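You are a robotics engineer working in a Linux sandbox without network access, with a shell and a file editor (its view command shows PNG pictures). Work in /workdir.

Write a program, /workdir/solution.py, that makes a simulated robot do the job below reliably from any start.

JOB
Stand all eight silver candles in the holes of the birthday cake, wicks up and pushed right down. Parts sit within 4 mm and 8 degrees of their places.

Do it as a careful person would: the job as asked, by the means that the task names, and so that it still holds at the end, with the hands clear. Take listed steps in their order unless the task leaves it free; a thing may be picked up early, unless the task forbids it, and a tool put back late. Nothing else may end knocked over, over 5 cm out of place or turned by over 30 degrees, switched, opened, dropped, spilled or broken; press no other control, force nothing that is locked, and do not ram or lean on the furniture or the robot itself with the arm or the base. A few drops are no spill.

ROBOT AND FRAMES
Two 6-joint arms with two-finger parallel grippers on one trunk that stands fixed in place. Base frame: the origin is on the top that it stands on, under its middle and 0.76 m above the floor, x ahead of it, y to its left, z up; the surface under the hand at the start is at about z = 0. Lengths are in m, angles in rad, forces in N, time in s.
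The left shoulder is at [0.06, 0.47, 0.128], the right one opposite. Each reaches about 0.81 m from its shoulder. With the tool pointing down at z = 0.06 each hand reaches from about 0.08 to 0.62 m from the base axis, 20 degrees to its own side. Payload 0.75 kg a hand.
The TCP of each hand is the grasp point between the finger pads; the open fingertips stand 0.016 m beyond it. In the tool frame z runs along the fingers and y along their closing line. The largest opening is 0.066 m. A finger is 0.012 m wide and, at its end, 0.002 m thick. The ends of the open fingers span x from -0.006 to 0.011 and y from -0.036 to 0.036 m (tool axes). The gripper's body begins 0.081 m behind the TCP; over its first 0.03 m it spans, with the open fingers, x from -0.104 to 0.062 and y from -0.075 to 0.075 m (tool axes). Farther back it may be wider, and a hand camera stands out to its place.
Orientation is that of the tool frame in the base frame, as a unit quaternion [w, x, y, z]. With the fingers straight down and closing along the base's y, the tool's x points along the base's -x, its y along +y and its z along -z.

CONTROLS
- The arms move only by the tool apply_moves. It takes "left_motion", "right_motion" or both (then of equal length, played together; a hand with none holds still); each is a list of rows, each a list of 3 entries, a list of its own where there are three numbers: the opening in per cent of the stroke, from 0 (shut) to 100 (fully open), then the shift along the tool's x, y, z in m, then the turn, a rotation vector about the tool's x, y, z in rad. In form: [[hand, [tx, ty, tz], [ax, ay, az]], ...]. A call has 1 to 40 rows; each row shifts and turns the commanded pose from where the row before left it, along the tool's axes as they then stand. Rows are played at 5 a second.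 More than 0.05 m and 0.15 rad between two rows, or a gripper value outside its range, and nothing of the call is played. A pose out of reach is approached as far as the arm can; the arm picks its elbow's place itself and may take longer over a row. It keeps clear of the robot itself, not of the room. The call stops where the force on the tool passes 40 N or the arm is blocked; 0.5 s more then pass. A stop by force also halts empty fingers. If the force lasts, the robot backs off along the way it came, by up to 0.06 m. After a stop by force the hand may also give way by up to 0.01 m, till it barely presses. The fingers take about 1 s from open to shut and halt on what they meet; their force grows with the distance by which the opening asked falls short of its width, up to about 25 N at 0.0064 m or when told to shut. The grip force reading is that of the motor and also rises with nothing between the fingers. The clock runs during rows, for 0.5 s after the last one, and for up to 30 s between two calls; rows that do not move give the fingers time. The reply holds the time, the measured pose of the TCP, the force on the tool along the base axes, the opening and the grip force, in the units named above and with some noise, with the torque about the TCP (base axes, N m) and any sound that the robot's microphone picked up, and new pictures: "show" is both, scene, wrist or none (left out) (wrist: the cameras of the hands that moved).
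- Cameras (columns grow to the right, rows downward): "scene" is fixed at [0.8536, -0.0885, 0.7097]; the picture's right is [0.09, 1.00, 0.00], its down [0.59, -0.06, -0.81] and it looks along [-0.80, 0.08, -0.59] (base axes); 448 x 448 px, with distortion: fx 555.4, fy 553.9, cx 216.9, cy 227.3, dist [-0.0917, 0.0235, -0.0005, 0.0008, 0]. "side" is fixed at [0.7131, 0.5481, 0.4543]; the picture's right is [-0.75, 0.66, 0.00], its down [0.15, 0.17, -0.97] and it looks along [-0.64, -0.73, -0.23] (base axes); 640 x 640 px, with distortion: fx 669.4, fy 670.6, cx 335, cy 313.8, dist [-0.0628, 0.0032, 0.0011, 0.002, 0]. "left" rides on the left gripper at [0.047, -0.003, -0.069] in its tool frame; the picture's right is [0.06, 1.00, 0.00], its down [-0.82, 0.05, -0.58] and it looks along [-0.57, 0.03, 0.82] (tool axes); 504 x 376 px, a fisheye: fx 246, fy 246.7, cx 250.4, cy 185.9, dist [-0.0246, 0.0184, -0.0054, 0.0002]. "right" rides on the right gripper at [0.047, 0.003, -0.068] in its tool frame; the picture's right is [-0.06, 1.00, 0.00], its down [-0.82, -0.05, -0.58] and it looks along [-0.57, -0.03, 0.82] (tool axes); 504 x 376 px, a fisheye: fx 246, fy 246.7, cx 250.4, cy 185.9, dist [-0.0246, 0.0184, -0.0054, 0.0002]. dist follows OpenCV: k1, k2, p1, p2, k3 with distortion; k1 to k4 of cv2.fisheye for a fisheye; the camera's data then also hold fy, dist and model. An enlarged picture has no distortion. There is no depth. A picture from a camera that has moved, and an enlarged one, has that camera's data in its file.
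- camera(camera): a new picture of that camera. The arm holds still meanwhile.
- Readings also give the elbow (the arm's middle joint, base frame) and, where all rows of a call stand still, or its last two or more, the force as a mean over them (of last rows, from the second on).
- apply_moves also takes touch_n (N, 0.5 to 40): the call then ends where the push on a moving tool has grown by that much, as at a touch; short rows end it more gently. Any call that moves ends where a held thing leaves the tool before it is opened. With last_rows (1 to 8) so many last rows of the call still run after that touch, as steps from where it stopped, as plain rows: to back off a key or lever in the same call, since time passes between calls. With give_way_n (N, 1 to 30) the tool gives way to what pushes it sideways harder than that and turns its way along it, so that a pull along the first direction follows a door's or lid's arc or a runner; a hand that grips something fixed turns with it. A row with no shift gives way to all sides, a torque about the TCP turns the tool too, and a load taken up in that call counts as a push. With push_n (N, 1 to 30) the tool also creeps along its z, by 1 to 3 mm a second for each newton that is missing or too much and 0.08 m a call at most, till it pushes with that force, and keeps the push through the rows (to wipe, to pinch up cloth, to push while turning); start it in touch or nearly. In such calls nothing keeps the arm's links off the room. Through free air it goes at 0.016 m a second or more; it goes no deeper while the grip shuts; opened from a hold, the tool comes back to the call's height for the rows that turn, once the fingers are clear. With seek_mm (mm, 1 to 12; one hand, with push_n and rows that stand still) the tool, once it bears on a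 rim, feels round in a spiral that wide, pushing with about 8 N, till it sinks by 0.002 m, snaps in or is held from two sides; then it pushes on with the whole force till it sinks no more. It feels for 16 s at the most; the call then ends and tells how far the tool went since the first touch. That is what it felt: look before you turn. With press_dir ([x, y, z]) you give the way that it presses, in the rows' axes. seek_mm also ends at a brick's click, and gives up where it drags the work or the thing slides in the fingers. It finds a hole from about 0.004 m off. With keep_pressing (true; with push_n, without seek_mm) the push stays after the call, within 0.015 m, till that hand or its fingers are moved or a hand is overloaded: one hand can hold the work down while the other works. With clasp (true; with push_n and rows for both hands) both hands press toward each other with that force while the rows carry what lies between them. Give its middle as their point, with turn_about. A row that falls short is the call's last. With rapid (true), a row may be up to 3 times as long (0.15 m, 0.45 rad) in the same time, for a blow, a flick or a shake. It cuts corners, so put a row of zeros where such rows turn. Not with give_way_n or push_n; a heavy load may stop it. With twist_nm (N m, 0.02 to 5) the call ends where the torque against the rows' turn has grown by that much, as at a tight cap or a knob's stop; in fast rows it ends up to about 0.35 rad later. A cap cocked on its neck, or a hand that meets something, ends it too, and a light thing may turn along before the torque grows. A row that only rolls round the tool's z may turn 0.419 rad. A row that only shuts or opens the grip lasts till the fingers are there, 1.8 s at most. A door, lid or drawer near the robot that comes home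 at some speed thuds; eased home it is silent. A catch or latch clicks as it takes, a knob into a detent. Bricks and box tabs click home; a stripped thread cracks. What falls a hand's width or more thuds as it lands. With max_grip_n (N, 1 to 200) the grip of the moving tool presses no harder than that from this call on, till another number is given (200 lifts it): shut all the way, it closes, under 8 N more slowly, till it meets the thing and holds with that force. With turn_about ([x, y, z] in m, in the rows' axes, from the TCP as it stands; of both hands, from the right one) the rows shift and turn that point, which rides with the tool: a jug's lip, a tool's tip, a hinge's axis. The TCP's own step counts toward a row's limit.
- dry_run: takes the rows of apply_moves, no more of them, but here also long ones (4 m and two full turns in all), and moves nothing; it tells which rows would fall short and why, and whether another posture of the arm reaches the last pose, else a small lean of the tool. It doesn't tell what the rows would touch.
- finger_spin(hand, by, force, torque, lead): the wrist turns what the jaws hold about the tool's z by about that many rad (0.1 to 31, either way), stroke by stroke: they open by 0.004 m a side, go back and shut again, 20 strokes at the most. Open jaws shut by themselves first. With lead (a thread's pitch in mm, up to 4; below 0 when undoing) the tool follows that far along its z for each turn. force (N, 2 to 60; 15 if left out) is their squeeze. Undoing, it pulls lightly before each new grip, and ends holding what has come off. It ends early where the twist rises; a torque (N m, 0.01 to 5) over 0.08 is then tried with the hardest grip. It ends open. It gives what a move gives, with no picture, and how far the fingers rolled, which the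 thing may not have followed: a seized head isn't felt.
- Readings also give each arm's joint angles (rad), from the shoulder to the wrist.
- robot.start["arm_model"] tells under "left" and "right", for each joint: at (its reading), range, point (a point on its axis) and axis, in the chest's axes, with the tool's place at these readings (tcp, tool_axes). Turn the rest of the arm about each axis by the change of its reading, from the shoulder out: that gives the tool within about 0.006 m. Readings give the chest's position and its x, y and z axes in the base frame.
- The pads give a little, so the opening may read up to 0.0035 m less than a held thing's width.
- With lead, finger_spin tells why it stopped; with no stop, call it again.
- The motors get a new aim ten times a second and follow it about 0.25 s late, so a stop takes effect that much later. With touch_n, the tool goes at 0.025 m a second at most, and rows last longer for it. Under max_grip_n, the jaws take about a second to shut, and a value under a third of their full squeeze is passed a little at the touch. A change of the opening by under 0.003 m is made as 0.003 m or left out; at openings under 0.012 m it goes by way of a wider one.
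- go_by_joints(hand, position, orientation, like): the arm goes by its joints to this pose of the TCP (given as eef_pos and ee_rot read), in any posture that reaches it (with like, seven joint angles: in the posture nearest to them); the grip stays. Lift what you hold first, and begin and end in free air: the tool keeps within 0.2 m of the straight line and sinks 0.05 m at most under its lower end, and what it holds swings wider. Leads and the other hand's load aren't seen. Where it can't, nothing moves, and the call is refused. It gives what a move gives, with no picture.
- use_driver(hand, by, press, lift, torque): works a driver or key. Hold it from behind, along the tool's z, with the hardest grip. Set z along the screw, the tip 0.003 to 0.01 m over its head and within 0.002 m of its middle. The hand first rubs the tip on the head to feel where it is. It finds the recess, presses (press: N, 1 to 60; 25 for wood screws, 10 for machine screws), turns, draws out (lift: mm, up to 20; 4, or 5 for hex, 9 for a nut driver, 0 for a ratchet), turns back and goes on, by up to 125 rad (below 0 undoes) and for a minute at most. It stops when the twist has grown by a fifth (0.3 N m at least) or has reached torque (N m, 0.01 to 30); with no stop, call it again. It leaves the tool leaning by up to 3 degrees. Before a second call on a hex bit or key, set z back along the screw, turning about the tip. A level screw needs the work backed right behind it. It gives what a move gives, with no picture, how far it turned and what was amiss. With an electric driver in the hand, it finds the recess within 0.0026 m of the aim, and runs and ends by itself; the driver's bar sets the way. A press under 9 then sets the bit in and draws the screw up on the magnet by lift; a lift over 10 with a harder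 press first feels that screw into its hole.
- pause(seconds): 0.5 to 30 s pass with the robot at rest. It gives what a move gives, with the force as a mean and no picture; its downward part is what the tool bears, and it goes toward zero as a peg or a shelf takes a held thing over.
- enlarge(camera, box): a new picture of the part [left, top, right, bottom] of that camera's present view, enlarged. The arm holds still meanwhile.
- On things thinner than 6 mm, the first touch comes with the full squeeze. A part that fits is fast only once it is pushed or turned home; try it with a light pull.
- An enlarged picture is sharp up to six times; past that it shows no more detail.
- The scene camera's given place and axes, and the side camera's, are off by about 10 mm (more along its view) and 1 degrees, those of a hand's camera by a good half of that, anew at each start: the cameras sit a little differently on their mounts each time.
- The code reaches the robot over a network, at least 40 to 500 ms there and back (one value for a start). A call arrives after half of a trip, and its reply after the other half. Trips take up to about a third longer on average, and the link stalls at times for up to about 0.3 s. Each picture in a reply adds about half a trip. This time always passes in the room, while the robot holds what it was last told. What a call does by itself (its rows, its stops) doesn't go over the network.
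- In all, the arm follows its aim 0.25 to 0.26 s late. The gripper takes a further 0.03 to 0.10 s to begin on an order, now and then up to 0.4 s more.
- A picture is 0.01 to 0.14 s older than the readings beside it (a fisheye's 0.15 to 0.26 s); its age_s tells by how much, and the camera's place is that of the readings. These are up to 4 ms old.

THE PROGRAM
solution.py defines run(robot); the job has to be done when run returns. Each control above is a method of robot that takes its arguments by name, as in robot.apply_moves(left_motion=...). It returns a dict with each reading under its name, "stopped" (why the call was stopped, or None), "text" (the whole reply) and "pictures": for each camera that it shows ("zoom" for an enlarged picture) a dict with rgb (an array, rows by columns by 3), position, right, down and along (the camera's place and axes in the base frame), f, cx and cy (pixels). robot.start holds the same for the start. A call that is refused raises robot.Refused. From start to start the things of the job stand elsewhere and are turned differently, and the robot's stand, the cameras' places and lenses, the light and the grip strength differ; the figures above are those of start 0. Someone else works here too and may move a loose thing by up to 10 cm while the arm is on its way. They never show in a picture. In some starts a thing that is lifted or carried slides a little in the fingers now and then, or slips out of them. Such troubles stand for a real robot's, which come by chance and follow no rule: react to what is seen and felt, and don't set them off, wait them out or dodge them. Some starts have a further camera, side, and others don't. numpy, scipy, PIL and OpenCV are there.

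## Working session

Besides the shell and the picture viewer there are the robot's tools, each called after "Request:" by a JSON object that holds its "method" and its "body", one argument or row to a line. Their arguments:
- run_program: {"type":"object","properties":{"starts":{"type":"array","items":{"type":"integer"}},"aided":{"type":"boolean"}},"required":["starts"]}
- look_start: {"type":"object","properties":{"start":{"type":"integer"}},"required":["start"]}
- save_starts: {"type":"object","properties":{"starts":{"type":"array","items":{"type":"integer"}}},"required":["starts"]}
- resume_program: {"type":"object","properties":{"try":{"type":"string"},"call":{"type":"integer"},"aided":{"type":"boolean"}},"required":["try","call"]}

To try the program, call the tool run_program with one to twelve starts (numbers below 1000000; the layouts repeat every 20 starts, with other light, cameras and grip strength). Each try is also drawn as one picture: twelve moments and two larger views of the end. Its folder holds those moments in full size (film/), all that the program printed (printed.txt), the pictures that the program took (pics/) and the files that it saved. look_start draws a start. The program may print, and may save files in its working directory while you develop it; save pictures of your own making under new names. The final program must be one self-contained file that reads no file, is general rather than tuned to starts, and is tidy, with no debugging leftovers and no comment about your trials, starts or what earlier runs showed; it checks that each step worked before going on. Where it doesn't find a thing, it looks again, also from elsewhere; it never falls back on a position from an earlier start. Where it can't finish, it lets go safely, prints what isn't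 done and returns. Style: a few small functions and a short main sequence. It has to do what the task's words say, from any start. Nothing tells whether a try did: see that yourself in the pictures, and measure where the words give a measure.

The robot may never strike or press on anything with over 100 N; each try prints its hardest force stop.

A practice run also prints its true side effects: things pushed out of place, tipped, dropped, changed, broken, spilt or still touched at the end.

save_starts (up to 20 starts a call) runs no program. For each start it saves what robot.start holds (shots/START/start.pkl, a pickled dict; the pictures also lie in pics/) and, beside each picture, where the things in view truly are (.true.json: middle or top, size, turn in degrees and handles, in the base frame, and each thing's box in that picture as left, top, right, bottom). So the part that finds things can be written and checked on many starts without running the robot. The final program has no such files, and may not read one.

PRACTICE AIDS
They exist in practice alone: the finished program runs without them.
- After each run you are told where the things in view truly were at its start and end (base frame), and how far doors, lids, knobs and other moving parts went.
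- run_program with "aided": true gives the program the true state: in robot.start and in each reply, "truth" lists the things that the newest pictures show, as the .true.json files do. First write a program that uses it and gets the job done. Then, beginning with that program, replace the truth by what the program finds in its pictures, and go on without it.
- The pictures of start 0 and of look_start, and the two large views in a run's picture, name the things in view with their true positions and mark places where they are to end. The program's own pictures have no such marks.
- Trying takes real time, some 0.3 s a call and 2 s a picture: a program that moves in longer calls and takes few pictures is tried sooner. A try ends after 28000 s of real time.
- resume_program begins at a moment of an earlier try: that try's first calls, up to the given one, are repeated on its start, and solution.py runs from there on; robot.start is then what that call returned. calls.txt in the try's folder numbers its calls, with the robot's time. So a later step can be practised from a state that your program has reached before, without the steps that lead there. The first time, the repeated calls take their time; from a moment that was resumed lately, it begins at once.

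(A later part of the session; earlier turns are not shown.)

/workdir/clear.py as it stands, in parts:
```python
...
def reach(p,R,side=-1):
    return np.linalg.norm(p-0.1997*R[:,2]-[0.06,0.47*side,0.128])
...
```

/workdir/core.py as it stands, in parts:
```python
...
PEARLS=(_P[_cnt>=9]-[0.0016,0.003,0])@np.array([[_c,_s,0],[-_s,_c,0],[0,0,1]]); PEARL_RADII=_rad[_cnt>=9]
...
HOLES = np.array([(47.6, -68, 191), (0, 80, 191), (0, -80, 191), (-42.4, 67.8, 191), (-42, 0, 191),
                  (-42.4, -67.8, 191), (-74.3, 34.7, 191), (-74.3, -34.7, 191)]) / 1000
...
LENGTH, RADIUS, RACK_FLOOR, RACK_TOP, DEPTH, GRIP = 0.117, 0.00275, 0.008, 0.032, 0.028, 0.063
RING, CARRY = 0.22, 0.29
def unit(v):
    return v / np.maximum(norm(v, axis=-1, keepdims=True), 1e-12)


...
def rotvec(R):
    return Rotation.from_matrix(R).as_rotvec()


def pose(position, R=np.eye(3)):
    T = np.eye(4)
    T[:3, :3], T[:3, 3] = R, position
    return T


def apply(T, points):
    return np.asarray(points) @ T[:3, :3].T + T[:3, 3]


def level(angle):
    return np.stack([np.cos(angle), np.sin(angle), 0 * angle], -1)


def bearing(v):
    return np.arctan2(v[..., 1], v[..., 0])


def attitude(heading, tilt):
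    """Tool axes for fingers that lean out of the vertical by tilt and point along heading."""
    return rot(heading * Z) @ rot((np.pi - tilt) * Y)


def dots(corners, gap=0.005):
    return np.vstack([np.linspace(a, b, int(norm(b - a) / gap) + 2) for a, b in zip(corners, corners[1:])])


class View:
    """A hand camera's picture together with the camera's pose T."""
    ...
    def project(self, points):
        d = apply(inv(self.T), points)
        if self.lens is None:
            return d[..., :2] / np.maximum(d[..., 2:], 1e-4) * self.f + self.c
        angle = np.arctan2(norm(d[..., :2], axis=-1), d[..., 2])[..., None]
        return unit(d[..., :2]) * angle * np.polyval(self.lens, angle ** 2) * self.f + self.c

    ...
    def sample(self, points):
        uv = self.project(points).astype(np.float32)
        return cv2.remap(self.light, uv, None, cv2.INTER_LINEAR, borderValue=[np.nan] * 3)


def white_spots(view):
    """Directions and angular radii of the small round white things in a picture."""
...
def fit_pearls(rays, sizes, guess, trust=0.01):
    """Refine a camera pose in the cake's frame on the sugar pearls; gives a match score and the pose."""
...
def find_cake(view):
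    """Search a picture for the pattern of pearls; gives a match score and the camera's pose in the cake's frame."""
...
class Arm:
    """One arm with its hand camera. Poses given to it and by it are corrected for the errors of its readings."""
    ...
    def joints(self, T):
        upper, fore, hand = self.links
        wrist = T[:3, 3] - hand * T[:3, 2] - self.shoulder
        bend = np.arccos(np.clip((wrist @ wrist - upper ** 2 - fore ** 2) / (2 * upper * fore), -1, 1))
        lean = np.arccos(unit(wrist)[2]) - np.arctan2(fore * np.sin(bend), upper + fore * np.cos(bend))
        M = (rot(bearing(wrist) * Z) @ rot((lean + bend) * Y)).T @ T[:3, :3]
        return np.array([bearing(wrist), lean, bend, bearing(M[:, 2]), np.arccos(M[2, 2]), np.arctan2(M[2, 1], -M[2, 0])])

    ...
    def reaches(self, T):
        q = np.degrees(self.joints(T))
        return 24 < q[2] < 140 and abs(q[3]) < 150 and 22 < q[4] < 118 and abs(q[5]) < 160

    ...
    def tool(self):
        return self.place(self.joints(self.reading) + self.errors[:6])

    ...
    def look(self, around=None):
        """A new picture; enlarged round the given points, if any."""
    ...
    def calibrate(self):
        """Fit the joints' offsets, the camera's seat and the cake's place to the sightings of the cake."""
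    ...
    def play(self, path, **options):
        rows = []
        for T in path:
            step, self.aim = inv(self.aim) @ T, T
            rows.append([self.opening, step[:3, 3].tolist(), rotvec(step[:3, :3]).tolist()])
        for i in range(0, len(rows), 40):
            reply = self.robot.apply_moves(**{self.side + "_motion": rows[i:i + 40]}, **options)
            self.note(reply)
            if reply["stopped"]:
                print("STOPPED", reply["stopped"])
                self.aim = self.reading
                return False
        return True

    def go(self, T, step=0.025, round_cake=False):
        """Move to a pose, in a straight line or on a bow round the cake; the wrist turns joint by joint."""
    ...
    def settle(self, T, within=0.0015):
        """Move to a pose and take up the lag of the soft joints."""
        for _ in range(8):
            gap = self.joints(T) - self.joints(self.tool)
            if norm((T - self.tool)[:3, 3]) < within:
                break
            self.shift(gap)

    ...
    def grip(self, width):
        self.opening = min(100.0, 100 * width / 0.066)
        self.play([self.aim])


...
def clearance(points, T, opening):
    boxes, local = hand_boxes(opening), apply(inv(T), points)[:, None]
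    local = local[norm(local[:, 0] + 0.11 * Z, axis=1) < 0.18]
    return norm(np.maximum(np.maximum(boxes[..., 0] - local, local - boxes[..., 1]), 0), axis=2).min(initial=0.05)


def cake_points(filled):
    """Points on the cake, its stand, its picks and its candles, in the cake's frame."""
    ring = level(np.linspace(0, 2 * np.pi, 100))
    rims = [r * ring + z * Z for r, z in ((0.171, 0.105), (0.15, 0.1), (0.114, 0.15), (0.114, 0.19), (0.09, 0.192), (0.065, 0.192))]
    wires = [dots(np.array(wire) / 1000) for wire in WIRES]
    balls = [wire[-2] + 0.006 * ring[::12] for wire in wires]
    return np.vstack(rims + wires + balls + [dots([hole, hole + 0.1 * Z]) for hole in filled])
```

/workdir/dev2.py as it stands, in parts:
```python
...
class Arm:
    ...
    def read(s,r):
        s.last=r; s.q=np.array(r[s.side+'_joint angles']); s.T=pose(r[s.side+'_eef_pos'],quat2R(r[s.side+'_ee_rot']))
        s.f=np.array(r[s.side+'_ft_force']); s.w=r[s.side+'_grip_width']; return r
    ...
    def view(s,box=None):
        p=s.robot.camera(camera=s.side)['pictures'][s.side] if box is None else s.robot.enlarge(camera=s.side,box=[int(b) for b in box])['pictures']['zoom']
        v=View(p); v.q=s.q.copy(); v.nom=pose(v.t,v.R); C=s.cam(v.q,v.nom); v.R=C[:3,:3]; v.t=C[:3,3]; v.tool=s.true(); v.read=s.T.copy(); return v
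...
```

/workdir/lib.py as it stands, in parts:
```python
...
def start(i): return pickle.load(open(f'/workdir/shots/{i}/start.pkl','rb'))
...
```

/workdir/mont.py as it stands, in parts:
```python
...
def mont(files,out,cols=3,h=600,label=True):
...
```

```bash
cd /workdir && python3 - <<'E'
s=open('core.py').read()
s=s.replace("return 24 < q[2] < 140 and abs(q[3]) < 150 and 22 < q[4] < 118 and abs(q[5]) < 160","return 21 < q[2] < 140 and abs(q[3]) < 150 and 22 < q[4] < 118 and abs(q[5]) < 160")
s+='''

def outline(view, centres, axis, radius=RADIUS):
    """How clearly both edges of a rod show at each of a grid of centres, whose first index runs along the rod."""
    sight = centres - view.T[:3, 3]
    side, pixel = unit(np.cross(axis, sight)), np.maximum(0.7 * norm(sight, axis=-1, keepdims=True) / view.f[0], 0.0002)
    edges = []
    for r in (-radius, radius):
        step = view.sample(centres + (r + pixel) * side) - view.sample(centres + (r - pixel) * side)
        edges.append(norm(ndimage.uniform_filter1d(np.nan_to_num(step), 5, axis=0), axis=-1))
    left, right = (edge / (edge + 0.08) for edge in edges)
    return np.sqrt(left * right)


def trace(view, foot, axis, span, slack):
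    """Find a candle near a guessed line: the side direction, the sideways gaps at both ends of span, and a score."""
    side = unit(np.cross(axis, foot - view.T[:3, 3]))
    along, beside = np.arange(*span, 0.001), np.linspace(-slack, slack, 61)
    shown = outline(view, foot + along[:, None, None] * axis + beside[:, None] * side, axis)
    ends = np.mgrid[:61, :61]
    scores = shown[np.arange(len(along))[:, None, None], np.linspace(*ends, len(along)).round().astype(int)].mean(0)
    best = np.unravel_index(scores.argmax(), scores.shape)
    return side, beside[list(best)], scores.max()


def measure(views, foot, axis, span=(0.004, 0.108), slacks=(0.012, 0.003, 0.001)):
    """Refine a candle's line on two views; gives its foot, its axis and the weaker view's score."""
    for slack in slacks:
        sides, gaps, scores = zip(*(trace(view, foot, axis, span, slack) for view in views))
        low, high = foot + np.outer(span, axis) + np.linalg.lstsq(np.array(sides), np.array(gaps), rcond=0.1)[0].T
        axis = unit(high - low)
        foot = low - span[0] * axis
    return foot, axis, scores


def ring_point(cake, point, heading):
    rel, d = (point - cake[:3, 3]) * [1, 1, 0], level(heading)
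    return point - d * (rel @ d + np.sqrt((rel @ d) ** 2 + RING ** 2 - rel @ rel))


def rack_points(row, others):
    along = unit(row[-1] - row[0])
    top = [dots([row[0] - 0.02 * along, row[-1] + 0.02 * along], 0.01) + k * np.cross(Z, along) + RACK_TOP * Z for k in (-0.025, 0, 0.025)]
    pole = [dots([0.025 * d, 0.025 * d + 0.5 * Z], 0.02) for d in level(np.arange(0, 6.3, 0.8))]
    return np.vstack(top + pole + [dots([c + RACK_TOP * Z, c + 0.135 * Z]) for c in others])


def rate(arm, points, stops):
    """Free room round the hand at the tightest of some (pose, opening) stops; negative if one is out of reach."""
    if not all(arm.reaches(T) for T, _ in stops):
        return -1
    return min(min(clearance(points, T, opening) for T, opening in stops), 0.016)


def plan_place(arm, hole, points, tilt):
    def option(heading, ease):
        R, hover = attitude(heading, tilt), hole + (GRIP + 0.012) * Z
        entry, seat = ring_point(arm.cake, hover, heading), hole + (GRIP - DEPTH) * Z
        way = [pose(hover + k * (entry - hover), attitude(heading - k * ease, tilt)) for k in (0, 0.15, 0.3, 0.5, 0.75, 1)]
        room = rate(arm, points, [(pose(seat, R), 0.012), (pose(seat - 0.025 * level(heading), R), 0.012)] + [(T, 0.004) for T in way])
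        return room - 0.002 * abs(heading - 0.3) - 0.002 * ease - 0.002 * tilt, room, heading, tilt, way[-1], way[0]
    return max((option(h, e) for h in np.radians(np.arange(-20, 131, 3)) for e in (0, 0.45)), key=lambda o: o[0])


def plan_pick(arm, spot, points, tilt, then):
    def option(heading):
        R, at, back = attitude(heading, tilt), spot + (RACK_FLOOR + GRIP) * Z, -0.04 * level(heading)
        room = rate(arm, points, [(pose(at + back + 0.08 * Z, R), 0.025), (pose(at + back, R), 0.025), (pose(at, R), 0.025),
                                  (pose(at + 0.06 * Z, R), 0.004), (pose(at + 0.14 * Z, R), 0.004)])
        q = arm.joints(pose(at, R))
        return room - 0.0005 * np.abs(q - arm.joints(then)).sum() + 0.003 * min(q[4], 0.7), room, heading
    return max(option(h) for h in np.radians(np.arange(-20, 141, 5)))


def plan_watch(arm, hole, heading, filled):
    """A pose from which the other hand's camera sees a candle over this hole from the side and apart from the rest."""
    centre, options = arm.cake[:3, 3], []
    for angle in np.radians(np.arange(60, 181, 3)):
        eye = centre + 0.285 * level(angle) + 0.32 * Z
        sight = bearing(hole - eye)
        apart = np.abs(bearing(np.reshape(filled, (-1, 3)) - eye) - sight).min(initial=0.06)
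        for turn in (0, 0.25, 0.5):
            T = pose(np.zeros(3), attitude(sight - turn, 1.0))
            T[:3, 3] = eye - apply(T, arm.mount[:3, 3])
            if arm.joints(T)[2] > 0.35:
                options.append((abs(np.sin(sight - heading)) + 15 * apart - turn, angle, T))
    return max(options, key=lambda o: o[:2])[2]
'''
open('core.py','w').write(s)
E
cat > flow.py <<'E'
from core import *
import pickle
np.set_printoptions(precision=4,suppress=True,linewidth=200)
LOG=[]
def keep(tag,*views,**kw):
    LOG.append((tag,[{k:(v if k!='rgb' else cv2.imencode('.png',v)[1]) for k,v in w.__dict__.items() if k!='light'} for w in views],kw))
def dump(): pickle.dump(LOG,open('log.pkl','wb'))
def sight(arm):
    arm.robot.pause(seconds=0.5); view=arm.look(); score,T=find_cake(view)
    if score>8: arm.sights.append((view.reading,T))
    keep('sight',view,side=arm.side,score=score,T=T)
    return score
def learn(arm,sg):
    for y in (-0.2,0.0,-0.35):
        arm.go(pose([0.33,y if sg>0 else y+0.25,0.38],attitude(sg*0.45,0.4)))
        if sight(arm)>8: break
    arm.calibrate(); sc=[]
    for h,t,d,z in ((10,25,.17,.36),(-5,50,.17,.30),(15,55,.17,.28),(40,35,.16,.34),(75,30,.16,.34),(75,50,.18,.30))[::1] if sg>0 else ((35,30,.2,.35),(55,45,.19,.31),(75,35,.19,.34),(90,50,.19,.31)):
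        h=sg*np.radians(h); T=pose(arm.cake[:3,3]-d*level(h)+z*Z,attitude(h,np.radians(t)))
        if arm.joints(T)[2]>0.3: arm.go(T,round_cake=True); sc.append(round(sight(arm),1))
    rms=arm.calibrate(); print(arm.side,sc,'rms %.2f'%rms,np.degrees(arm.errors[:9]).round(1),arm.errors[9:]*1e3,arm.cake[:3,3])
def views_at(arm,points):
    wide=arm.look(); zoom=arm.look(points)
    guess=inv(arm.cake)@zoom.T
    a=fit_pearls(*white_spots(wide),guess); b=fit_pearls(*white_spots(zoom),guess)
    return wide,zoom,a,b
PARK=pose([0.33,0.40,0.36],attitude(-0.5,0.5))
def run(robot):
    L,A=Arm(robot,'left'),Arm(robot,'right')
    cand=lambda r:np.array(sorted([t['centre'] for t in r['truth'] if 'silver' in t['name']],key=lambda c:c[1]))
    L.go(PARK); A.grip(0.02); learn(A,1)
    A.go(pose([0.3,-0.25,0.38],attitude(1.0,0.1)))
    for y in(-0.22,-0.08,0.05):
        A.go(pose([0.36,y,0.38],attitude(np.pi-0.15,0.2))); robot.pause(seconds=0.5); w=A.look(); z=A.look(np.array([[0.2,-0.22,0.05],[0.2,0.2,0.05]])); keep('survey',w,z)
    A.go(pose([0.3,-0.3,0.38],attitude(0.3,0.5)))
    learn(L,-1); L.go(PARK)
    row=cand(robot.start)*[1,1,0]; print(len(row)); keep('row',row=row,cake=A.cake,cakeL=L.cake)
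    holes=apply(A.cake,HOLES); tilt=np.radians(55)
    pts=np.vstack([apply(A.cake,cake_points([])),rack_points(row,row[1:])])
    plans=[plan_place(A,holes[i],np.vstack([apply(A.cake,cake_points(HOLES[:i])),rack_points(row,[])]),tilt if i else np.radians(80)) for i in range(8)]
    _,room,h=plan_pick(A,row[0],pts,tilt,plans[1][4]); R=attitude(h,tilt); at=row[0]+(RACK_FLOOR+GRIP)*Z; back=-0.04*level(h)
    A.grip(0.025); A.go(pose(at+back+0.14*Z,R)); keep('above',A.look(),at=at)
    A.go(pose(at+back,R)); A.settle(pose(at+back,R),0.002); keep('near',A.look(),at=at)
    A.go(pose(at,R)); A.settle(pose(at,R),0.002); keep('at',A.look(),at=at); A.grip(0)
    held=inv(A.tool)@pose(row[0]+RACK_FLOOR*Z); print('width',A.width)
    A.go(pose(at+0.05*Z,R),0.01); A.go(pose(at+0.2*Z,R))
    for i in range(1,8):
        _,room,h,t,entry,hover=plans[i]
        A.go(entry,round_cake=True); A.go(hover,0.015); A.settle(hover)
        L.go(plan_watch(L,apply(L.cake,HOLES[i]),h,apply(L.cake,HOLES[:i]))); robot.pause(seconds=1)
        C=inv(A.cake)@A.tool@held; foot,axis=C[:3,3],C[:3,2]
        w1,z1,a1,b1=views_at(A,apply(A.cake,[HOLES[i],HOLES[i]+0.03*Z]))
        w2,z2,a2,b2=views_at(L,apply(L.cake,np.r_[[HOLES[i]-0.01*Z,HOLES[i]+0.14*Z],PEARLS]))
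        z3=L.look(apply(L.cake,[HOLES[i]-0.01*Z,HOLES[i]+0.05*Z]))
        keep('hover',w1,z1,w2,z2,z3,i=i,foot=foot,axis=axis,cake=A.cake,cakeL=L.cake)
        w1.T=a1[1]; z2.T=b2[1]
        f,ax,sc=measure([w1,z2],foot,axis); loc=inv(w1.T)
        print(i,'h %.0f room %.0f'%(np.degrees(h),room*1e3),'pnp',np.round([a1[0],a2[0],b2[0]],1),'d',((f-foot)*1e3).round(1),'incam',(apply(loc,f)*1e3).round(2),np.degrees(loc[:3,:3]@ax).round(1),np.round(sc,2))
        A.go(entry)
    dump()
E
cat > solution.py <<'E'
import sys
sys.path.insert(0,'/workdir')
from flow import *
E
```

```text
(no output)
```

Request:
{"method": "run_program", "body": {
  "starts": [0,9],
  "aided": true
}}

```text
start 0: the program ran to its end; ended at 337 s after 175 calls; force stops 5, the hardest at 53 N; side effects: candle is still touched; picture: runs/012_start0/film.png
truly, at the start (base frame, m): silver birthday candle middle [0.203, 0.124, 0.072], turned 179.0 degrees; silver birthday candle middle [0.202, 0.082, 0.072], turned 179.0 degrees; silver birthday candle middle [0.202, 0.04, 0.072], turned 179.0 degrees; silver birthday candle middle [0.201, -0.002, 0.072], turned 179.0 degrees; silver birthday candle middle [0.2, -0.044, 0.072], turned 179.0 degrees; silver birthday candle middle [0.199, -0.086, 0.072], turned 179.0 degrees; silver birthday candle middle [0.199, -0.128, 0.072], turned 179.0 degrees; silver birthday candle middle [0.198, -0.17, 0.072], turned 179.0 degrees; pearl cake pick middle [0.496, -0.138, 0.242], turned -90.0 degrees; pearl cake pick middle [0.496, 0.01, 0.237], turned 90.0 degrees; chocolate birthday cake middle [0.47, -0.07, 0.157], turned 0.0 degrees; pearl cake pick middle [0.561, -0.066, 0.252], turned 0.0 degrees; glass cake stand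 middle [0.47, -0.07, 0.053], turned 180.0 degrees; lighter safety slide middle [0.285, -0.28, 0.011], slid to -0.0 (shut 0.0, open 0.008); lighter trigger middle [0.289, -0.314, 0.011], slid to -0.0 (shut 0.0, open 0.007); red candle lighter middle [0.305, -0.304, 0.011], turned 20.0 degrees
truly, at the end (base frame, m): silver birthday candle middle [0.206, 0.115, 0.072], turned 176.0 degrees; silver birthday candle middle [0.204, 0.074, 0.072], turned 176.0 degrees; silver birthday candle middle [0.197, 0.034, 0.072], turned 176.0 degrees; silver birthday candle middle [0.195, -0.008, 0.072], turned 176.0 degrees; silver birthday candle middle [0.192, -0.05, 0.072], turned 176.0 degrees; silver birthday candle middle [0.189, -0.092, 0.072], turned 177.0 degrees; silver birthday candle middle [0.186, -0.134, 0.072], turned -155.0 degrees; silver birthday candle middle [0.245, -0.143, 0.269], turned -164.0 degrees; pearl cake pick middle [0.496, 0.01, 0.236], turned 90.0 degrees; pearl cake pick middle [0.496, -0.138, 0.242], turned -90.0 degrees; chocolate birthday cake middle [0.47, -0.07, 0.157], turned 0.0 degrees; pearl cake pick middle [0.561, -0.066, 0.252], turned 0.0 degrees; wooden candle block middle [0.193, -0.029, 0.016], turned -94.0 degrees; glass cake stand middle [0.47, -0.07, 0.053], turned 180.0 degrees; lighter safety slide middle [0.285, -0.28, 0.011], slid to -0.0 (shut 0.0, open 0.008); red candle lighter middle [0.305, -0.304, 0.011], turned 20.0 degrees
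truly, parts that move: lighter safety slide slides from 0 (shut) to 8 (open) mm: -0 at the start, -0 to -0 on the way, -0 at the end; lighter trigger slides from 0 (shut) to 7 (open) mm: -0 at the start, -0 to -0 on the way, -0 at the end; phone side button slides from 0 (shut) to 1 (open) mm: -0 at the start, -0 to -0 on the way, -0 at the end; camera shutter button slides from 0 (shut) to 2 (open) mm: -0 at the start, -0 to -0 on the way, -0 at the end; camera power button slides from 0 (shut) to 2 (open) mm: -0 at the start, -0 to -0 on the way, -0 at the end; blue flip cap turns from 0 (shut) to 170 (open) degrees: 170 at the start, 170 to 170 on the way, 170 at the end; camera battery flap turns from 0 (shut) to 110 (open) degrees: 0 at the start, 0 to 0 on the way, 0 at the end; candle box lid turns from 0 (shut) to 170 (open) degrees: -0 at the start, -0 to -0 on the way, -0 at the end
right [np.float64(10.0), np.float64(10.9), np.float64(9.3), np.float64(12.3), np.float64(13.6), np.float64(12.0)] rms 0.66 [-0.   0.2  0.1  0.7  0.4 -0.1 -0.5  0.3  0.2] [0.5384 0.2084 4.8623] [ 0.4691 -0.0676  0.0001]
left [np.float64(15.3), np.float64(12.1), np.float64(12.5), np.float64(15.7)] rms 0.84 [-0.   0.7 -0.3  1.1  2.   1.  -0.2  0.2  0.2] [-2.3771 -0.3908  5.2918] [ 0.4725 -0.0667  0.    ]
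8
STOPPED stopped in row 12 (right hand): the force on the tool passed its limit at 51 N (the readings are from after the stop); the commanded pose is now the measured one
STOPPED stopped in row 10 (right hand): the force on the tool passed its limit at 47 N (the readings are from after the stop); the commanded pose is now the measured one
STOPPED stopped in row 7 (right hand): the force on the tool passed its limit at 51 N (the readings are from after the stop); the commanded pose is now the measured one
STOPPED stopped in row 6 (right hand): the force on the tool passed its limit at 53 N (the readings are from after the stop); the commanded pose is now the measured one
STOPPED stopped in row 6 (right hand): the force on the tool passed its limit at 50 N (the readings are from after the stop); the commanded pose is now the measured one
width 0.0
1 h 16 room 16 pnp [ 5.7 16.6 17.2] d [4.5 1.4 0.1] incam [ -3.69 -67.51  81.75] [ 3.2 57.1 -3.1] [0.49 0.35]
2 h 16 room 16 pnp [ 7.8 12.8 15.1] d [-1.4  0.1 -0. ] incam [ -3.36 -64.16  75.96] [ 1.4 57.3 -1.2] [0.45 0.4 ]
3 h 16 room 16 pnp [10.8 11.4 14.2] d [12.9  4.9  0.1] incam [ -2.43 -63.56  91.26] [ 2.5 57.2 -2.5] [0.47 0.28]
4 h 16 room 16 pnp [16.6 13.8 12.9] d [ 9.8  4.2 -0. ] incam [ -3.26 -65.63  87.69] [ 3.  57.2 -0.4] [0.45 0.33]
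5 h 16 room 16 pnp [11.8 12.3 11.4] d [11.2  4.2  0. ] incam [ -2.96 -63.69  89.1 ] [ 2.8 57.2 -0.7] [0.48 0.4 ]
6 h 16 room 16 pnp [14.9 14.7 11.3] d [-12.1  -2.3  -0. ] incam [ -3.64 -62.3   64.86] [ 2.7 57.2 -1. ] [0.51 0.3 ]
7 h 16 room 16 pnp [14.5 12.4 11.6] d [4.8 2.  0. ] incam [ -2.86 -61.76  82.83] [ 2.8 57.2  0.1] [0.45 0.31]

start 9: the program ran to its end; ended at 524 s after 215 calls; force stops 0; side effects: none; picture: runs/012_start9/film.png
truly, at the start (base frame, m): silver birthday candle middle [0.216, 0.06, 0.072], turned 167.0 degrees; silver birthday candle middle [0.207, 0.019, 0.072], turned 167.0 degrees; silver birthday candle middle [0.198, -0.022, 0.072], turned 167.0 degrees; silver birthday candle middle [0.188, -0.063, 0.072], turned 167.0 degrees; silver birthday candle middle [0.179, -0.104, 0.072], turned 167.0 degrees; silver birthday candle middle [0.17, -0.144, 0.072], turned 167.0 degrees; silver birthday candle middle [0.16, -0.185, 0.072], turned 167.0 degrees; silver birthday candle middle [0.151, -0.226, 0.072], turned 167.0 degrees; pearl cake pick middle [0.496, -0.188, 0.242], turned -90.0 degrees; chocolate birthday cake middle [0.47, -0.12, 0.157], turned 0.0 degrees; greeting card middle [0.501, 0.47, 0.074], turned -85.0 degrees; pearl cake pick middle [0.496, -0.04, 0.237], turned 90.0 degrees; black mobile phone middle [0.29, 0.39, 0.005], turned -80.0 degrees; pearl cake pick middle [0.561, -0.116, 0.252], turned 0.0 degrees; phone side button middle [0.324, 0.358, 0.005], slid to -0.0 (shut 0.0, open 0.001); lighter safety slide middle [0.285, -0.33, 0.011], slid to -0.0 (shut 0.0, open 0.008)
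truly, at the end (base frame, m): silver birthday candle middle [0.219, 0.065, 0.072], turned 170.0 degrees; silver birthday candle middle [0.212, 0.024, 0.072], turned 170.0 degrees; silver birthday candle middle [0.205, -0.017, 0.072], turned 170.0 degrees; silver birthday candle middle [0.198, -0.059, 0.072], turned 170.0 degrees; silver birthday candle middle [0.191, -0.1, 0.072], turned 170.0 degrees; silver birthday candle middle [0.184, -0.141, 0.072], turned 170.0 degrees; silver birthday candle middle [0.179, -0.179, 0.072], turned 159.0 degrees; silver birthday candle middle [0.169, -0.225, 0.072], turned 170.0 degrees; pearl cake pick middle [0.465, 0.027, 0.23], turned 119.0 degrees; pearl cake pick middle [0.49, 0.02, 0.248], turned 145.0 degrees; pearl cake pick middle [0.502, 0.016, 0.239], turned 114.0 degrees; chocolate birthday cake middle [0.513, -0.062, 0.16], turned 73.0 degrees; lighter safety slide middle [0.285, -0.33, 0.011], slid to -0.0 (shut 0.0, open 0.008); glass cake stand middle [0.533, -0.102, 0.06], turned -117.0 degrees; lighter trigger middle [0.289, -0.364, 0.011], slid to -0.0 (shut 0.0, open 0.007); wooden candle block middle [0.194, -0.079, 0.016], turned -100.0 degrees
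truly, parts that move: phone side button slides from 0 (shut) to 1 (open) mm: -0 at the start, -0 to -0 on the way, -0 at the end; lighter safety slide slides from 0 (shut) to 8 (open) mm: -0 at the start, -0 to -0 on the way, -0 at the end; lighter trigger slides from 0 (shut) to 7 (open) mm: -0 at the start, -0 to -0 on the way, -0 at the end; camera shutter button slides from 0 (shut) to 2 (open) mm: -0 at the start, -0 to -0 on the way, -0 at the end; candle box lid turns from 0 (shut) to 170 (open) degrees: -0 at the start, -0 to -0 on the way, -0 at the end; camera battery flap turns from 0 (shut) to 110 (open) degrees: 0 at the start, 0 to 0 on the way, 0 at the end; camera power button slides from 0 (shut) to 2 (open) mm: -0 at the start, -0 to -0 on the way, -0 at the end
right [np.float64(10.0), np.float64(5.5), np.float64(9.1), np.float64(14.6), np.float64(13.3), np.float64(9.9)] rms 1.08 [ 0.  -0.  -0.  -2.4 -0.6  5.6  0.2  0.1  0.1] [7.4207 2.0659 2.2843] [ 0.4781 -0.1255  0.0004]
left [np.float64(8.4), np.float64(10.7), np.float64(10.7), np.float64(11.6)] rms 2.59 [-0.  -0.2  0.4  0.  -0.4  1.7  0.2  0.6  0.5] [-1.9583  3.2811 -8.6362] [ 0.4731 -0.1217  0.0002]
8
width 0.0
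1 h 16 room 16 pnp [0 0 0] d [ 9.2 16.4  3.5] incam [ 75.08 -47.53 104.77] [ -5.3  56.  -10.9] [0.32 0.24]
2 h 16 room 16 pnp [0 0 0] d [ -5.3 -14.8  -8.9] incam [ 45.11 -55.02  82.38] [ -1.2  55.9 -12.4] [0.13 0.05]
3 h 16 room 16 pnp [0 0 0] d [ 0.3 13.1  2.6] incam [ 73.71 -49.46  95.27] [-10.   56.   -7.1] [0.23 0.35]
4 h 16 room 16 pnp [0 0 0] d [  2.4 -14.8 -11. ] incam [ 43.17 -54.35  87.54] [  0.4  55.  -15.9] [0.14 0.  ]
5 h 16 room 16 pnp [0 0 0] d [ -3.2  -9.1 -13. ] incam [ 49.78 -54.89  80.92] [ -4.6  56.  -11.4] [0.12 0.  ]
6 h 16 room 16 pnp [0 0 0] d [ 6.3 -5.7  1.4] incam [ 53.83 -52.47  96.97] [ -4.3  54.1 -18.4] [0.16 0.03]
7 h 16 room 16 pnp [0 0 0] d [  2.4 -14.7 -11.1] incam [ 43.16 -55.49  87.72] [  0.1  55.1 -15.7] [0.14 0.  ]
```

View /workdir/runs/012_start9/film.png

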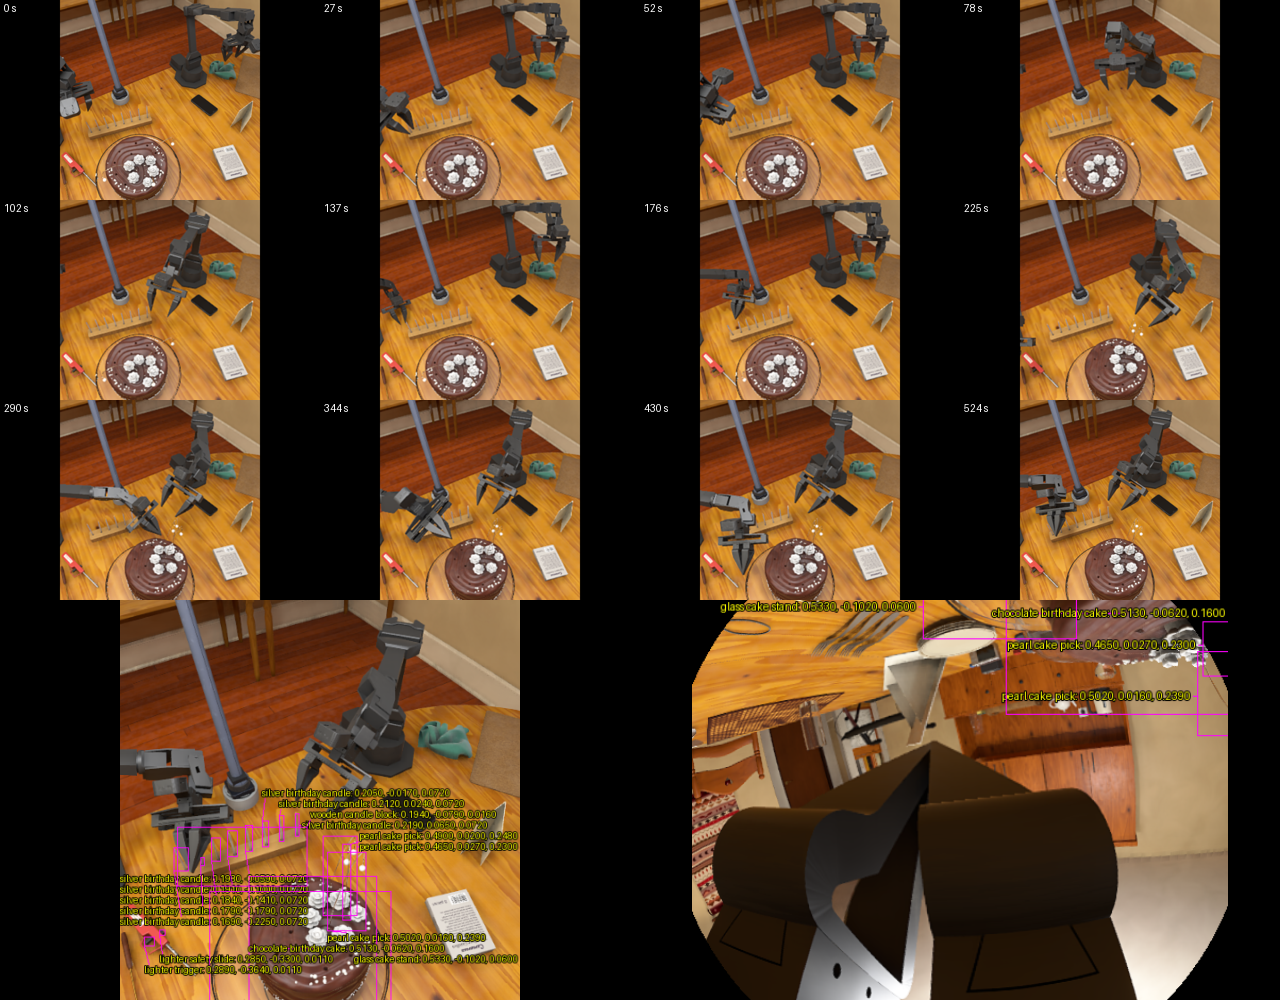

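```bash
cd /workdir && cat > ld.py <<'E'
import pickle,cv2,numpy as np
from core import View
def load(d):
    out=[]
    for tag,vs,kw in pickle.load(open(f'/workdir/runs/{d}/log.pkl','rb')):
        V=[]
        for s in vs:
            v=View.__new__(View); v.__dict__.update(s); v.rgb=cv2.imdecode(s['rgb'],1); v.light=np.sqrt(v.rgb.astype(np.float32)/255); V.append(v)
        out.append((tag,V,kw))
    return out
E
python3 - <<'E'
from ld import *; from mont import mont
np.set_printoptions(precision=3,suppress=True,linewidth=200)
for d in('012_start0','012_start9'):
  for tag,V,kw in load(d):
    if tag in('sight','survey','above','near','at'): print(tag,V[0].reading[:3,3],V[0].reading[:3,2],kw.get('at'),kw.get('score'))
E
head -60 runs/012_start0/calls.txt | tr '\n' ';'
```

```text
sight [ 0.33  -0.198  0.377] [ 0.34   0.167 -0.926] None 10.488045211092132
sight [ 0.301 -0.104  0.364] [ 0.421  0.069 -0.904] None 10.024383622867253
sight [ 0.3   -0.06   0.307] [ 0.768 -0.07  -0.637] None 10.865746200579053
sight [ 0.305 -0.115  0.281] [ 0.797  0.201 -0.57 ] None 9.28965056403282
sight [ 0.347 -0.178  0.336] [ 0.436  0.353 -0.828] None 12.320857543317857
sight [ 0.427 -0.23   0.342] [ 0.129  0.481 -0.867] None 13.603332280647415
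sight [ 0.425 -0.249  0.297] [ 0.187  0.739 -0.647] None 11.964204226178804
survey [ 0.338 -0.236  0.377] [-0.101  0.068 -0.993] None None
survey [ 0.372 -0.161  0.335] [-0.096  0.071 -0.993] None None
survey [ 0.38  -0.135  0.313] [-0.1    0.066 -0.993] None None
sight [0.326 0.058 0.375] [ 0.351 -0.177 -0.92 ] None 11.571947795231651
sight [0.304 0.04  0.352] [ 0.405 -0.312 -0.86 ] None 15.303249286463611
sight [0.359 0.083 0.317] [ 0.407 -0.6   -0.689] None 12.119944448102906
sight [0.417 0.116 0.353] [ 0.165 -0.588 -0.792] None 12.489939539893745
sight [0.47  0.123 0.325] [ 0.022 -0.788 -0.615] None 15.677714090391424
above [ 0.198 -0.148  0.236] [ 0.758 -0.396 -0.519] [ 0.198 -0.17   0.071] None
near [ 0.158 -0.178  0.072] [ 0.787  0.229 -0.573] [ 0.198 -0.17   0.071] None
at [ 0.197 -0.166  0.072] [ 0.79   0.223 -0.571] [ 0.198 -0.17   0.071] None
sight [ 0.331 -0.2    0.376] [ 0.342  0.159 -0.926] None 14.210959613910525
sight [ 0.293 -0.146  0.356] [ 0.404  0.057 -0.913] None 10.027726843380092
sight [ 0.294 -0.103  0.299] [ 0.76  -0.092 -0.644] None 5.465369240985908
sight [ 0.3   -0.158  0.273] [ 0.79   0.186 -0.585] None 9.066762234830447
sight [ 0.34  -0.216  0.329] [ 0.412  0.346 -0.843] None 14.581612796945453
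sight [ 0.418 -0.268  0.335] [ 0.105  0.475 -0.874] None 13.283409938363244
sight [ 0.417 -0.285  0.293] [ 0.16   0.743 -0.65 ] None 9.88249579982433
survey [ 0.327 -0.231  0.376] [-0.135  0.08  -0.988] None None
survey [ 0.371 -0.151  0.325] [-0.134  0.082 -0.988] None None
survey [ 0.376 -0.134  0.312] [-0.133  0.085 -0.987] None None
sight [0.326 0.056 0.371] [ 0.351 -0.156 -0.923] None 7.574569007086482
sight [0.33  0.248 0.376] [ 0.346 -0.156 -0.925] None 3.7088639467012356
sight [ 0.299 -0.013  0.308] [ 0.354 -0.151 -0.923] None 9.020575104992265
sight [ 0.315 -0.009  0.332] [ 0.402 -0.267 -0.876] None 8.378405854535947
sight [0.373 0.037 0.296] [ 0.399 -0.569 -0.719] None 10.69291908822041
sight [0.431 0.066 0.334] [ 0.154 -0.554 -0.818] None 10.684643106927144
sight [0.482 0.074 0.307] [ 0.012 -0.768 -0.64 ] None 11.640898497805239
above [ 0.123 -0.146  0.227] [ 0.6   -0.587 -0.543] [ 0.151 -0.226  0.071] None
near [ 0.107 -0.24   0.07 ] [ 0.818  0.037 -0.574] [ 0.151 -0.226  0.071] None
at [ 0.147 -0.295  0.063] [ 0.7   -0.096 -0.707] [ 0.151 -0.226  0.071] None
1 8.0 s apply_moves;2 9.7 s apply_moves;3 13.1 s apply_moves;4 14.6 s pause;5 15.0 s camera;6 18.8 s apply_moves;7 20.2 s pause;8 20.6 s camera;9 24.8 s apply_moves;10 26.2 s pause;11 26.6 s camera;12 30.4 s apply_moves;13 31.8 s pause;14 32.2 s camera;15 38.0 s apply_moves;16 39.5 s pause;17 39.9 s camera;18 45.5 s apply_moves;19 46.9 s pause;20 47.4 s camera;21 52.0 s apply_moves;22 53.4 s pause;23 53.9 s camera;24 60.8 s apply_moves;25 66.0 s apply_moves;26 67.4 s pause;27 67.8 s camera;28 68.5 s enlarge;29 70.6 s apply_moves;30 72.0 s pause;31 72.4 s camera;32 73.1 s enlarge;33 74.7 s apply_moves;34 76.2 s pause;35 76.6 s camera;36 77.3 s enlarge;37 86.4 s apply_moves;38 88.2 s apply_moves;39 96.8 s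 apply_moves;40 98.2 s pause;41 98.6 s camera;42 102.6 s apply_moves;43 104.0 s pause;44 104.4 s camera;45 109.8 s apply_moves;46 111.3 s pause;47 111.7 s camera;48 116.7 s apply_moves;49 118.1 s pause;50 118.5 s camera;51 121.9 s apply_moves;52 123.3 s pause;53 123.7 s camera;54 130.0 s apply_moves;55 132.6 s apply_moves;56 139.8 s apply_moves;57 140.2 s camera;58 143.8 s apply_moves;59 146.6 s apply_moves;60 148.9 s apply_moves;
```

```bash
cd /workdir
python3 - <<'E'
from ld import *; from core import *; from mont import mont
H=[l for l in load('012_start0') if l[0]=='hover']; ims=[]
for tag,V,kw in H[0:7:3]:
    for v,K in zip(V,[kw['cake']]*2+[kw['cakeL']]*3):
        if v is V[2]: continue
        sc,T=fit_pearls(*white_spots(v if v is not V[1] and v is not V[4] else V[0] if v is V[1] else V[3]),inv(K)@v.T); v.T=T
        im=v.rgb[...,::-1].copy()
        for p in v.project(PEARLS): cv2.circle(im,tuple((p*16).astype(int).tolist()),16,(0,0,255),-1,cv2.LINE_AA,4)
        for h in HOLES:
            for p in v.project(h+0.00385*level(np.arange(0,6.28,.785))): cv2.circle(im,tuple((np.clip(p,-999,999)*16).astype(int).tolist()),10,(0,255,0),-1,cv2.LINE_AA,4)
        ims.append(im[::-1,::-1].copy())
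mont(ims,'viz/a.png',4,450)
E
```

```text
(no output)
```

View /workdir/viz/a.png

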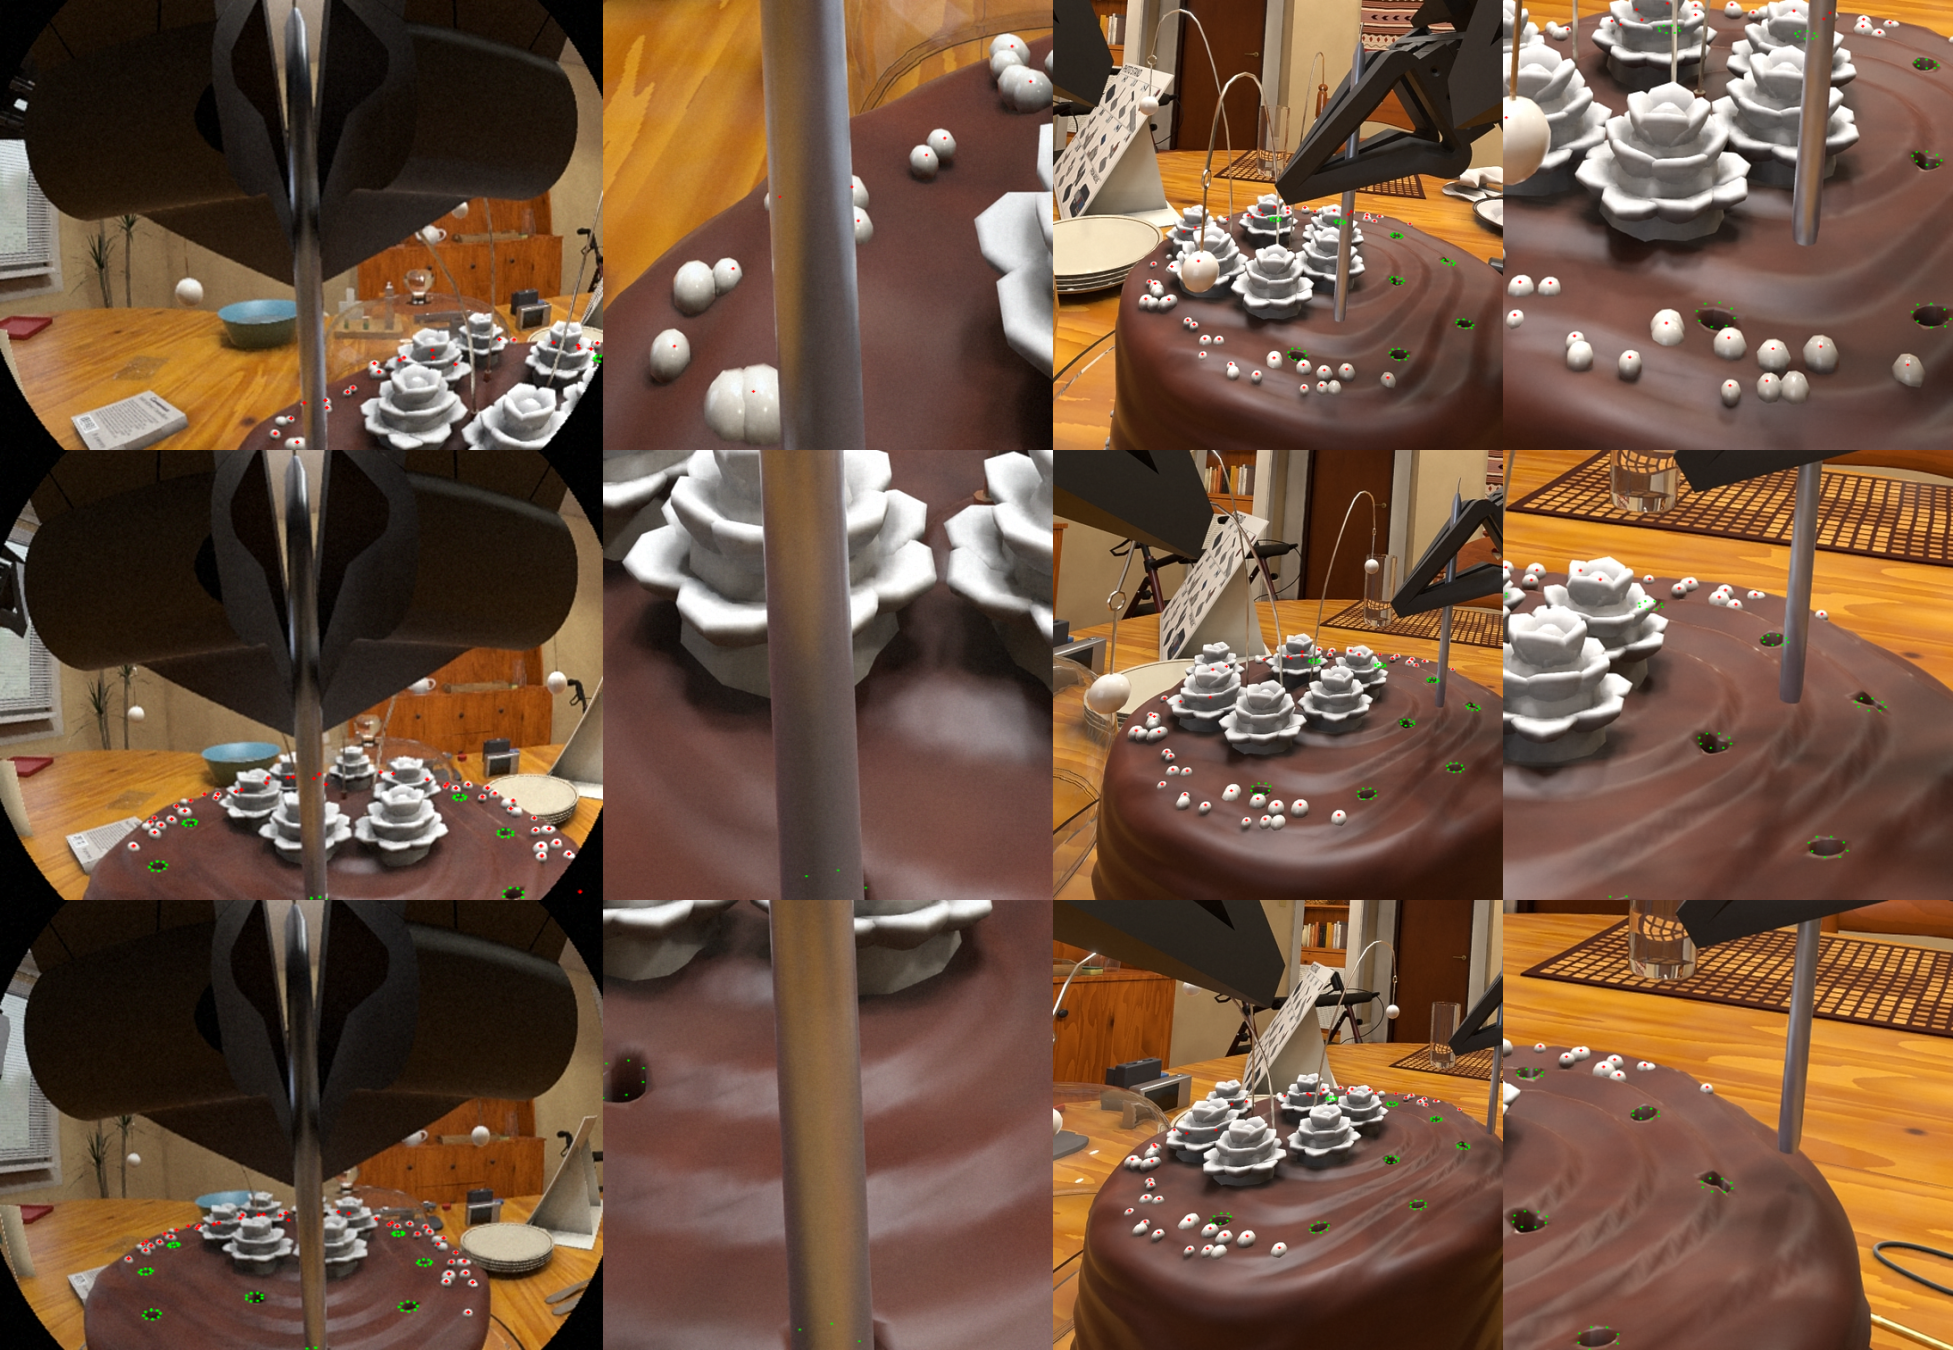

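```bash
cd /workdir && python3 - <<'E'
s=open('core.py').read()
s=s.replace('''            if reply["stopped"]:
                print("STOPPED", reply["stopped"])
                self.aim = self.reading
                return False
        return True
''','''            lag = inv(self.reading) @ path[:i + 40][-1]
            if reply["stopped"] or norm(lag[:3, 3]) > 0.03 or norm(rotvec(lag[:3, :3])) > 0.07:
                print("STOPPED", reply["text"][:600])
                self.aim = self.reading
                raise RuntimeError("blocked")
''')
open('core.py','w').write(s)
E
cat > flow.py <<'E'
from core import *
import pickle
np.set_printoptions(precision=4,suppress=True,linewidth=200)
LOG=[]
def keep(tag,*views,**kw):
    LOG.append((tag,[{k:(v if k!='rgb' else cv2.imencode('.png',v)[1]) for k,v in w.__dict__.items() if k!='light'} for w in views],kw))
def dump(): pickle.dump(LOG,open('log.pkl','wb'))
def sight(arm):
    arm.robot.pause(seconds=0.5); view=arm.look(); s0,T=find_cake(view)
    if s0<5: keep('nosight',view); return 0
    zoom=arm.look(apply(view.T@inv(T),PEARLS)); score,T2=fit_pearls(*white_spots(zoom),T)
    if score>8: arm.sights.append((zoom.reading,T2))
    keep('sight',view,zoom,side=arm.side,score=score,T=T2,s0=s0,T0=T)
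    return round(float(score),1)
def learn(arm,sg):
    for y in (-0.2,0.0,-0.35):
        arm.go(pose([0.33,y if sg>0 else y+0.22,0.38],attitude(sg*0.45,0.4)))
        if sight(arm)>8: break
    arm.calibrate(); sc=[]
    for h,t,d,z in ((10,25,.15,.36),(-5,45,.16,.31),(15,50,.16,.28),(40,35,.15,.34),(75,30,.16,.34),(75,50,.18,.30))[::1] if sg>0 else ((35,30,.18,.35),(55,45,.19,.31),(75,35,.19,.34),(90,50,.19,.31)):
        h=sg*np.radians(h); T=pose(arm.cake[:3,3]-d*level(h)+z*Z,attitude(h,np.radians(t)))
        if arm.joints(T)[2]>0.3: arm.go(T,round_cake=True); sc.append(sight(arm))
    rms=arm.calibrate(); print(arm.side,sc,'rms %.2f'%rms,np.degrees(arm.errors[:9]).round(1),(arm.errors[9:]*1e3).round(1),arm.cake[:3,3])
PARK=pose([0.33,0.40,0.36],attitude(-0.5,0.5))
SURVEY=[pose(p,attitude(np.radians(h),np.radians(t))) for p,h,t in (((.33,-.33,.34),95,28),((.33,-.15,.37),95,25),((.32,0,.37),95,25),((.17,.09,.32),30,15),((.16,-.08,.32),15,15),((.16,-.25,.32),15,15),((.17,-.28,.26),70,35))]
def run(robot):
    L,A=Arm(robot,'left'),Arm(robot,'right')
    L.go(PARK); A.grip(0.0); learn(A,1); A.grip(0.066)
    for T in SURVEY:
        A.go(T); robot.pause(seconds=0.5); keep('survey',A.look(),cake=A.cake)
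    A.go(pose([0.3,-0.3,0.38],attitude(0.3,0.5)))
    L.grip(0); learn(L,-1)
    dump()
E
python3 - <<'E'
from flow import *; import lib
class Rb: pass
r=Rb(); r.start=lib.start(0); A=Arm(r,'right')
for T in SURVEY+[pose([0.33,y,0.38],attitude(0.45,0.4)) for y in(-.2,0,-.35)]: print(np.degrees(A.joints(T)).round(0))
E
```

```text
[  9.  -1.  75.  29. 102. -78.]
[ 40.  18.  46.  21. 100. -48.]
[ 55.  48.   0.  17. 111. -31.]
[ 83.  54.   0. -13. 116.  46.]
[ 82.  18.  54. -14. 102.  64.]
[ 76. -14.  87. -13. 100.  58.]
[ 49. -38. 117.  13.  68. -22.]
[50.  8. 56. -9. 95. 21.]
[ 65.  48.   0. -16. 113.  31.]
[23. -9. 73.  1. 94. -2.]
```

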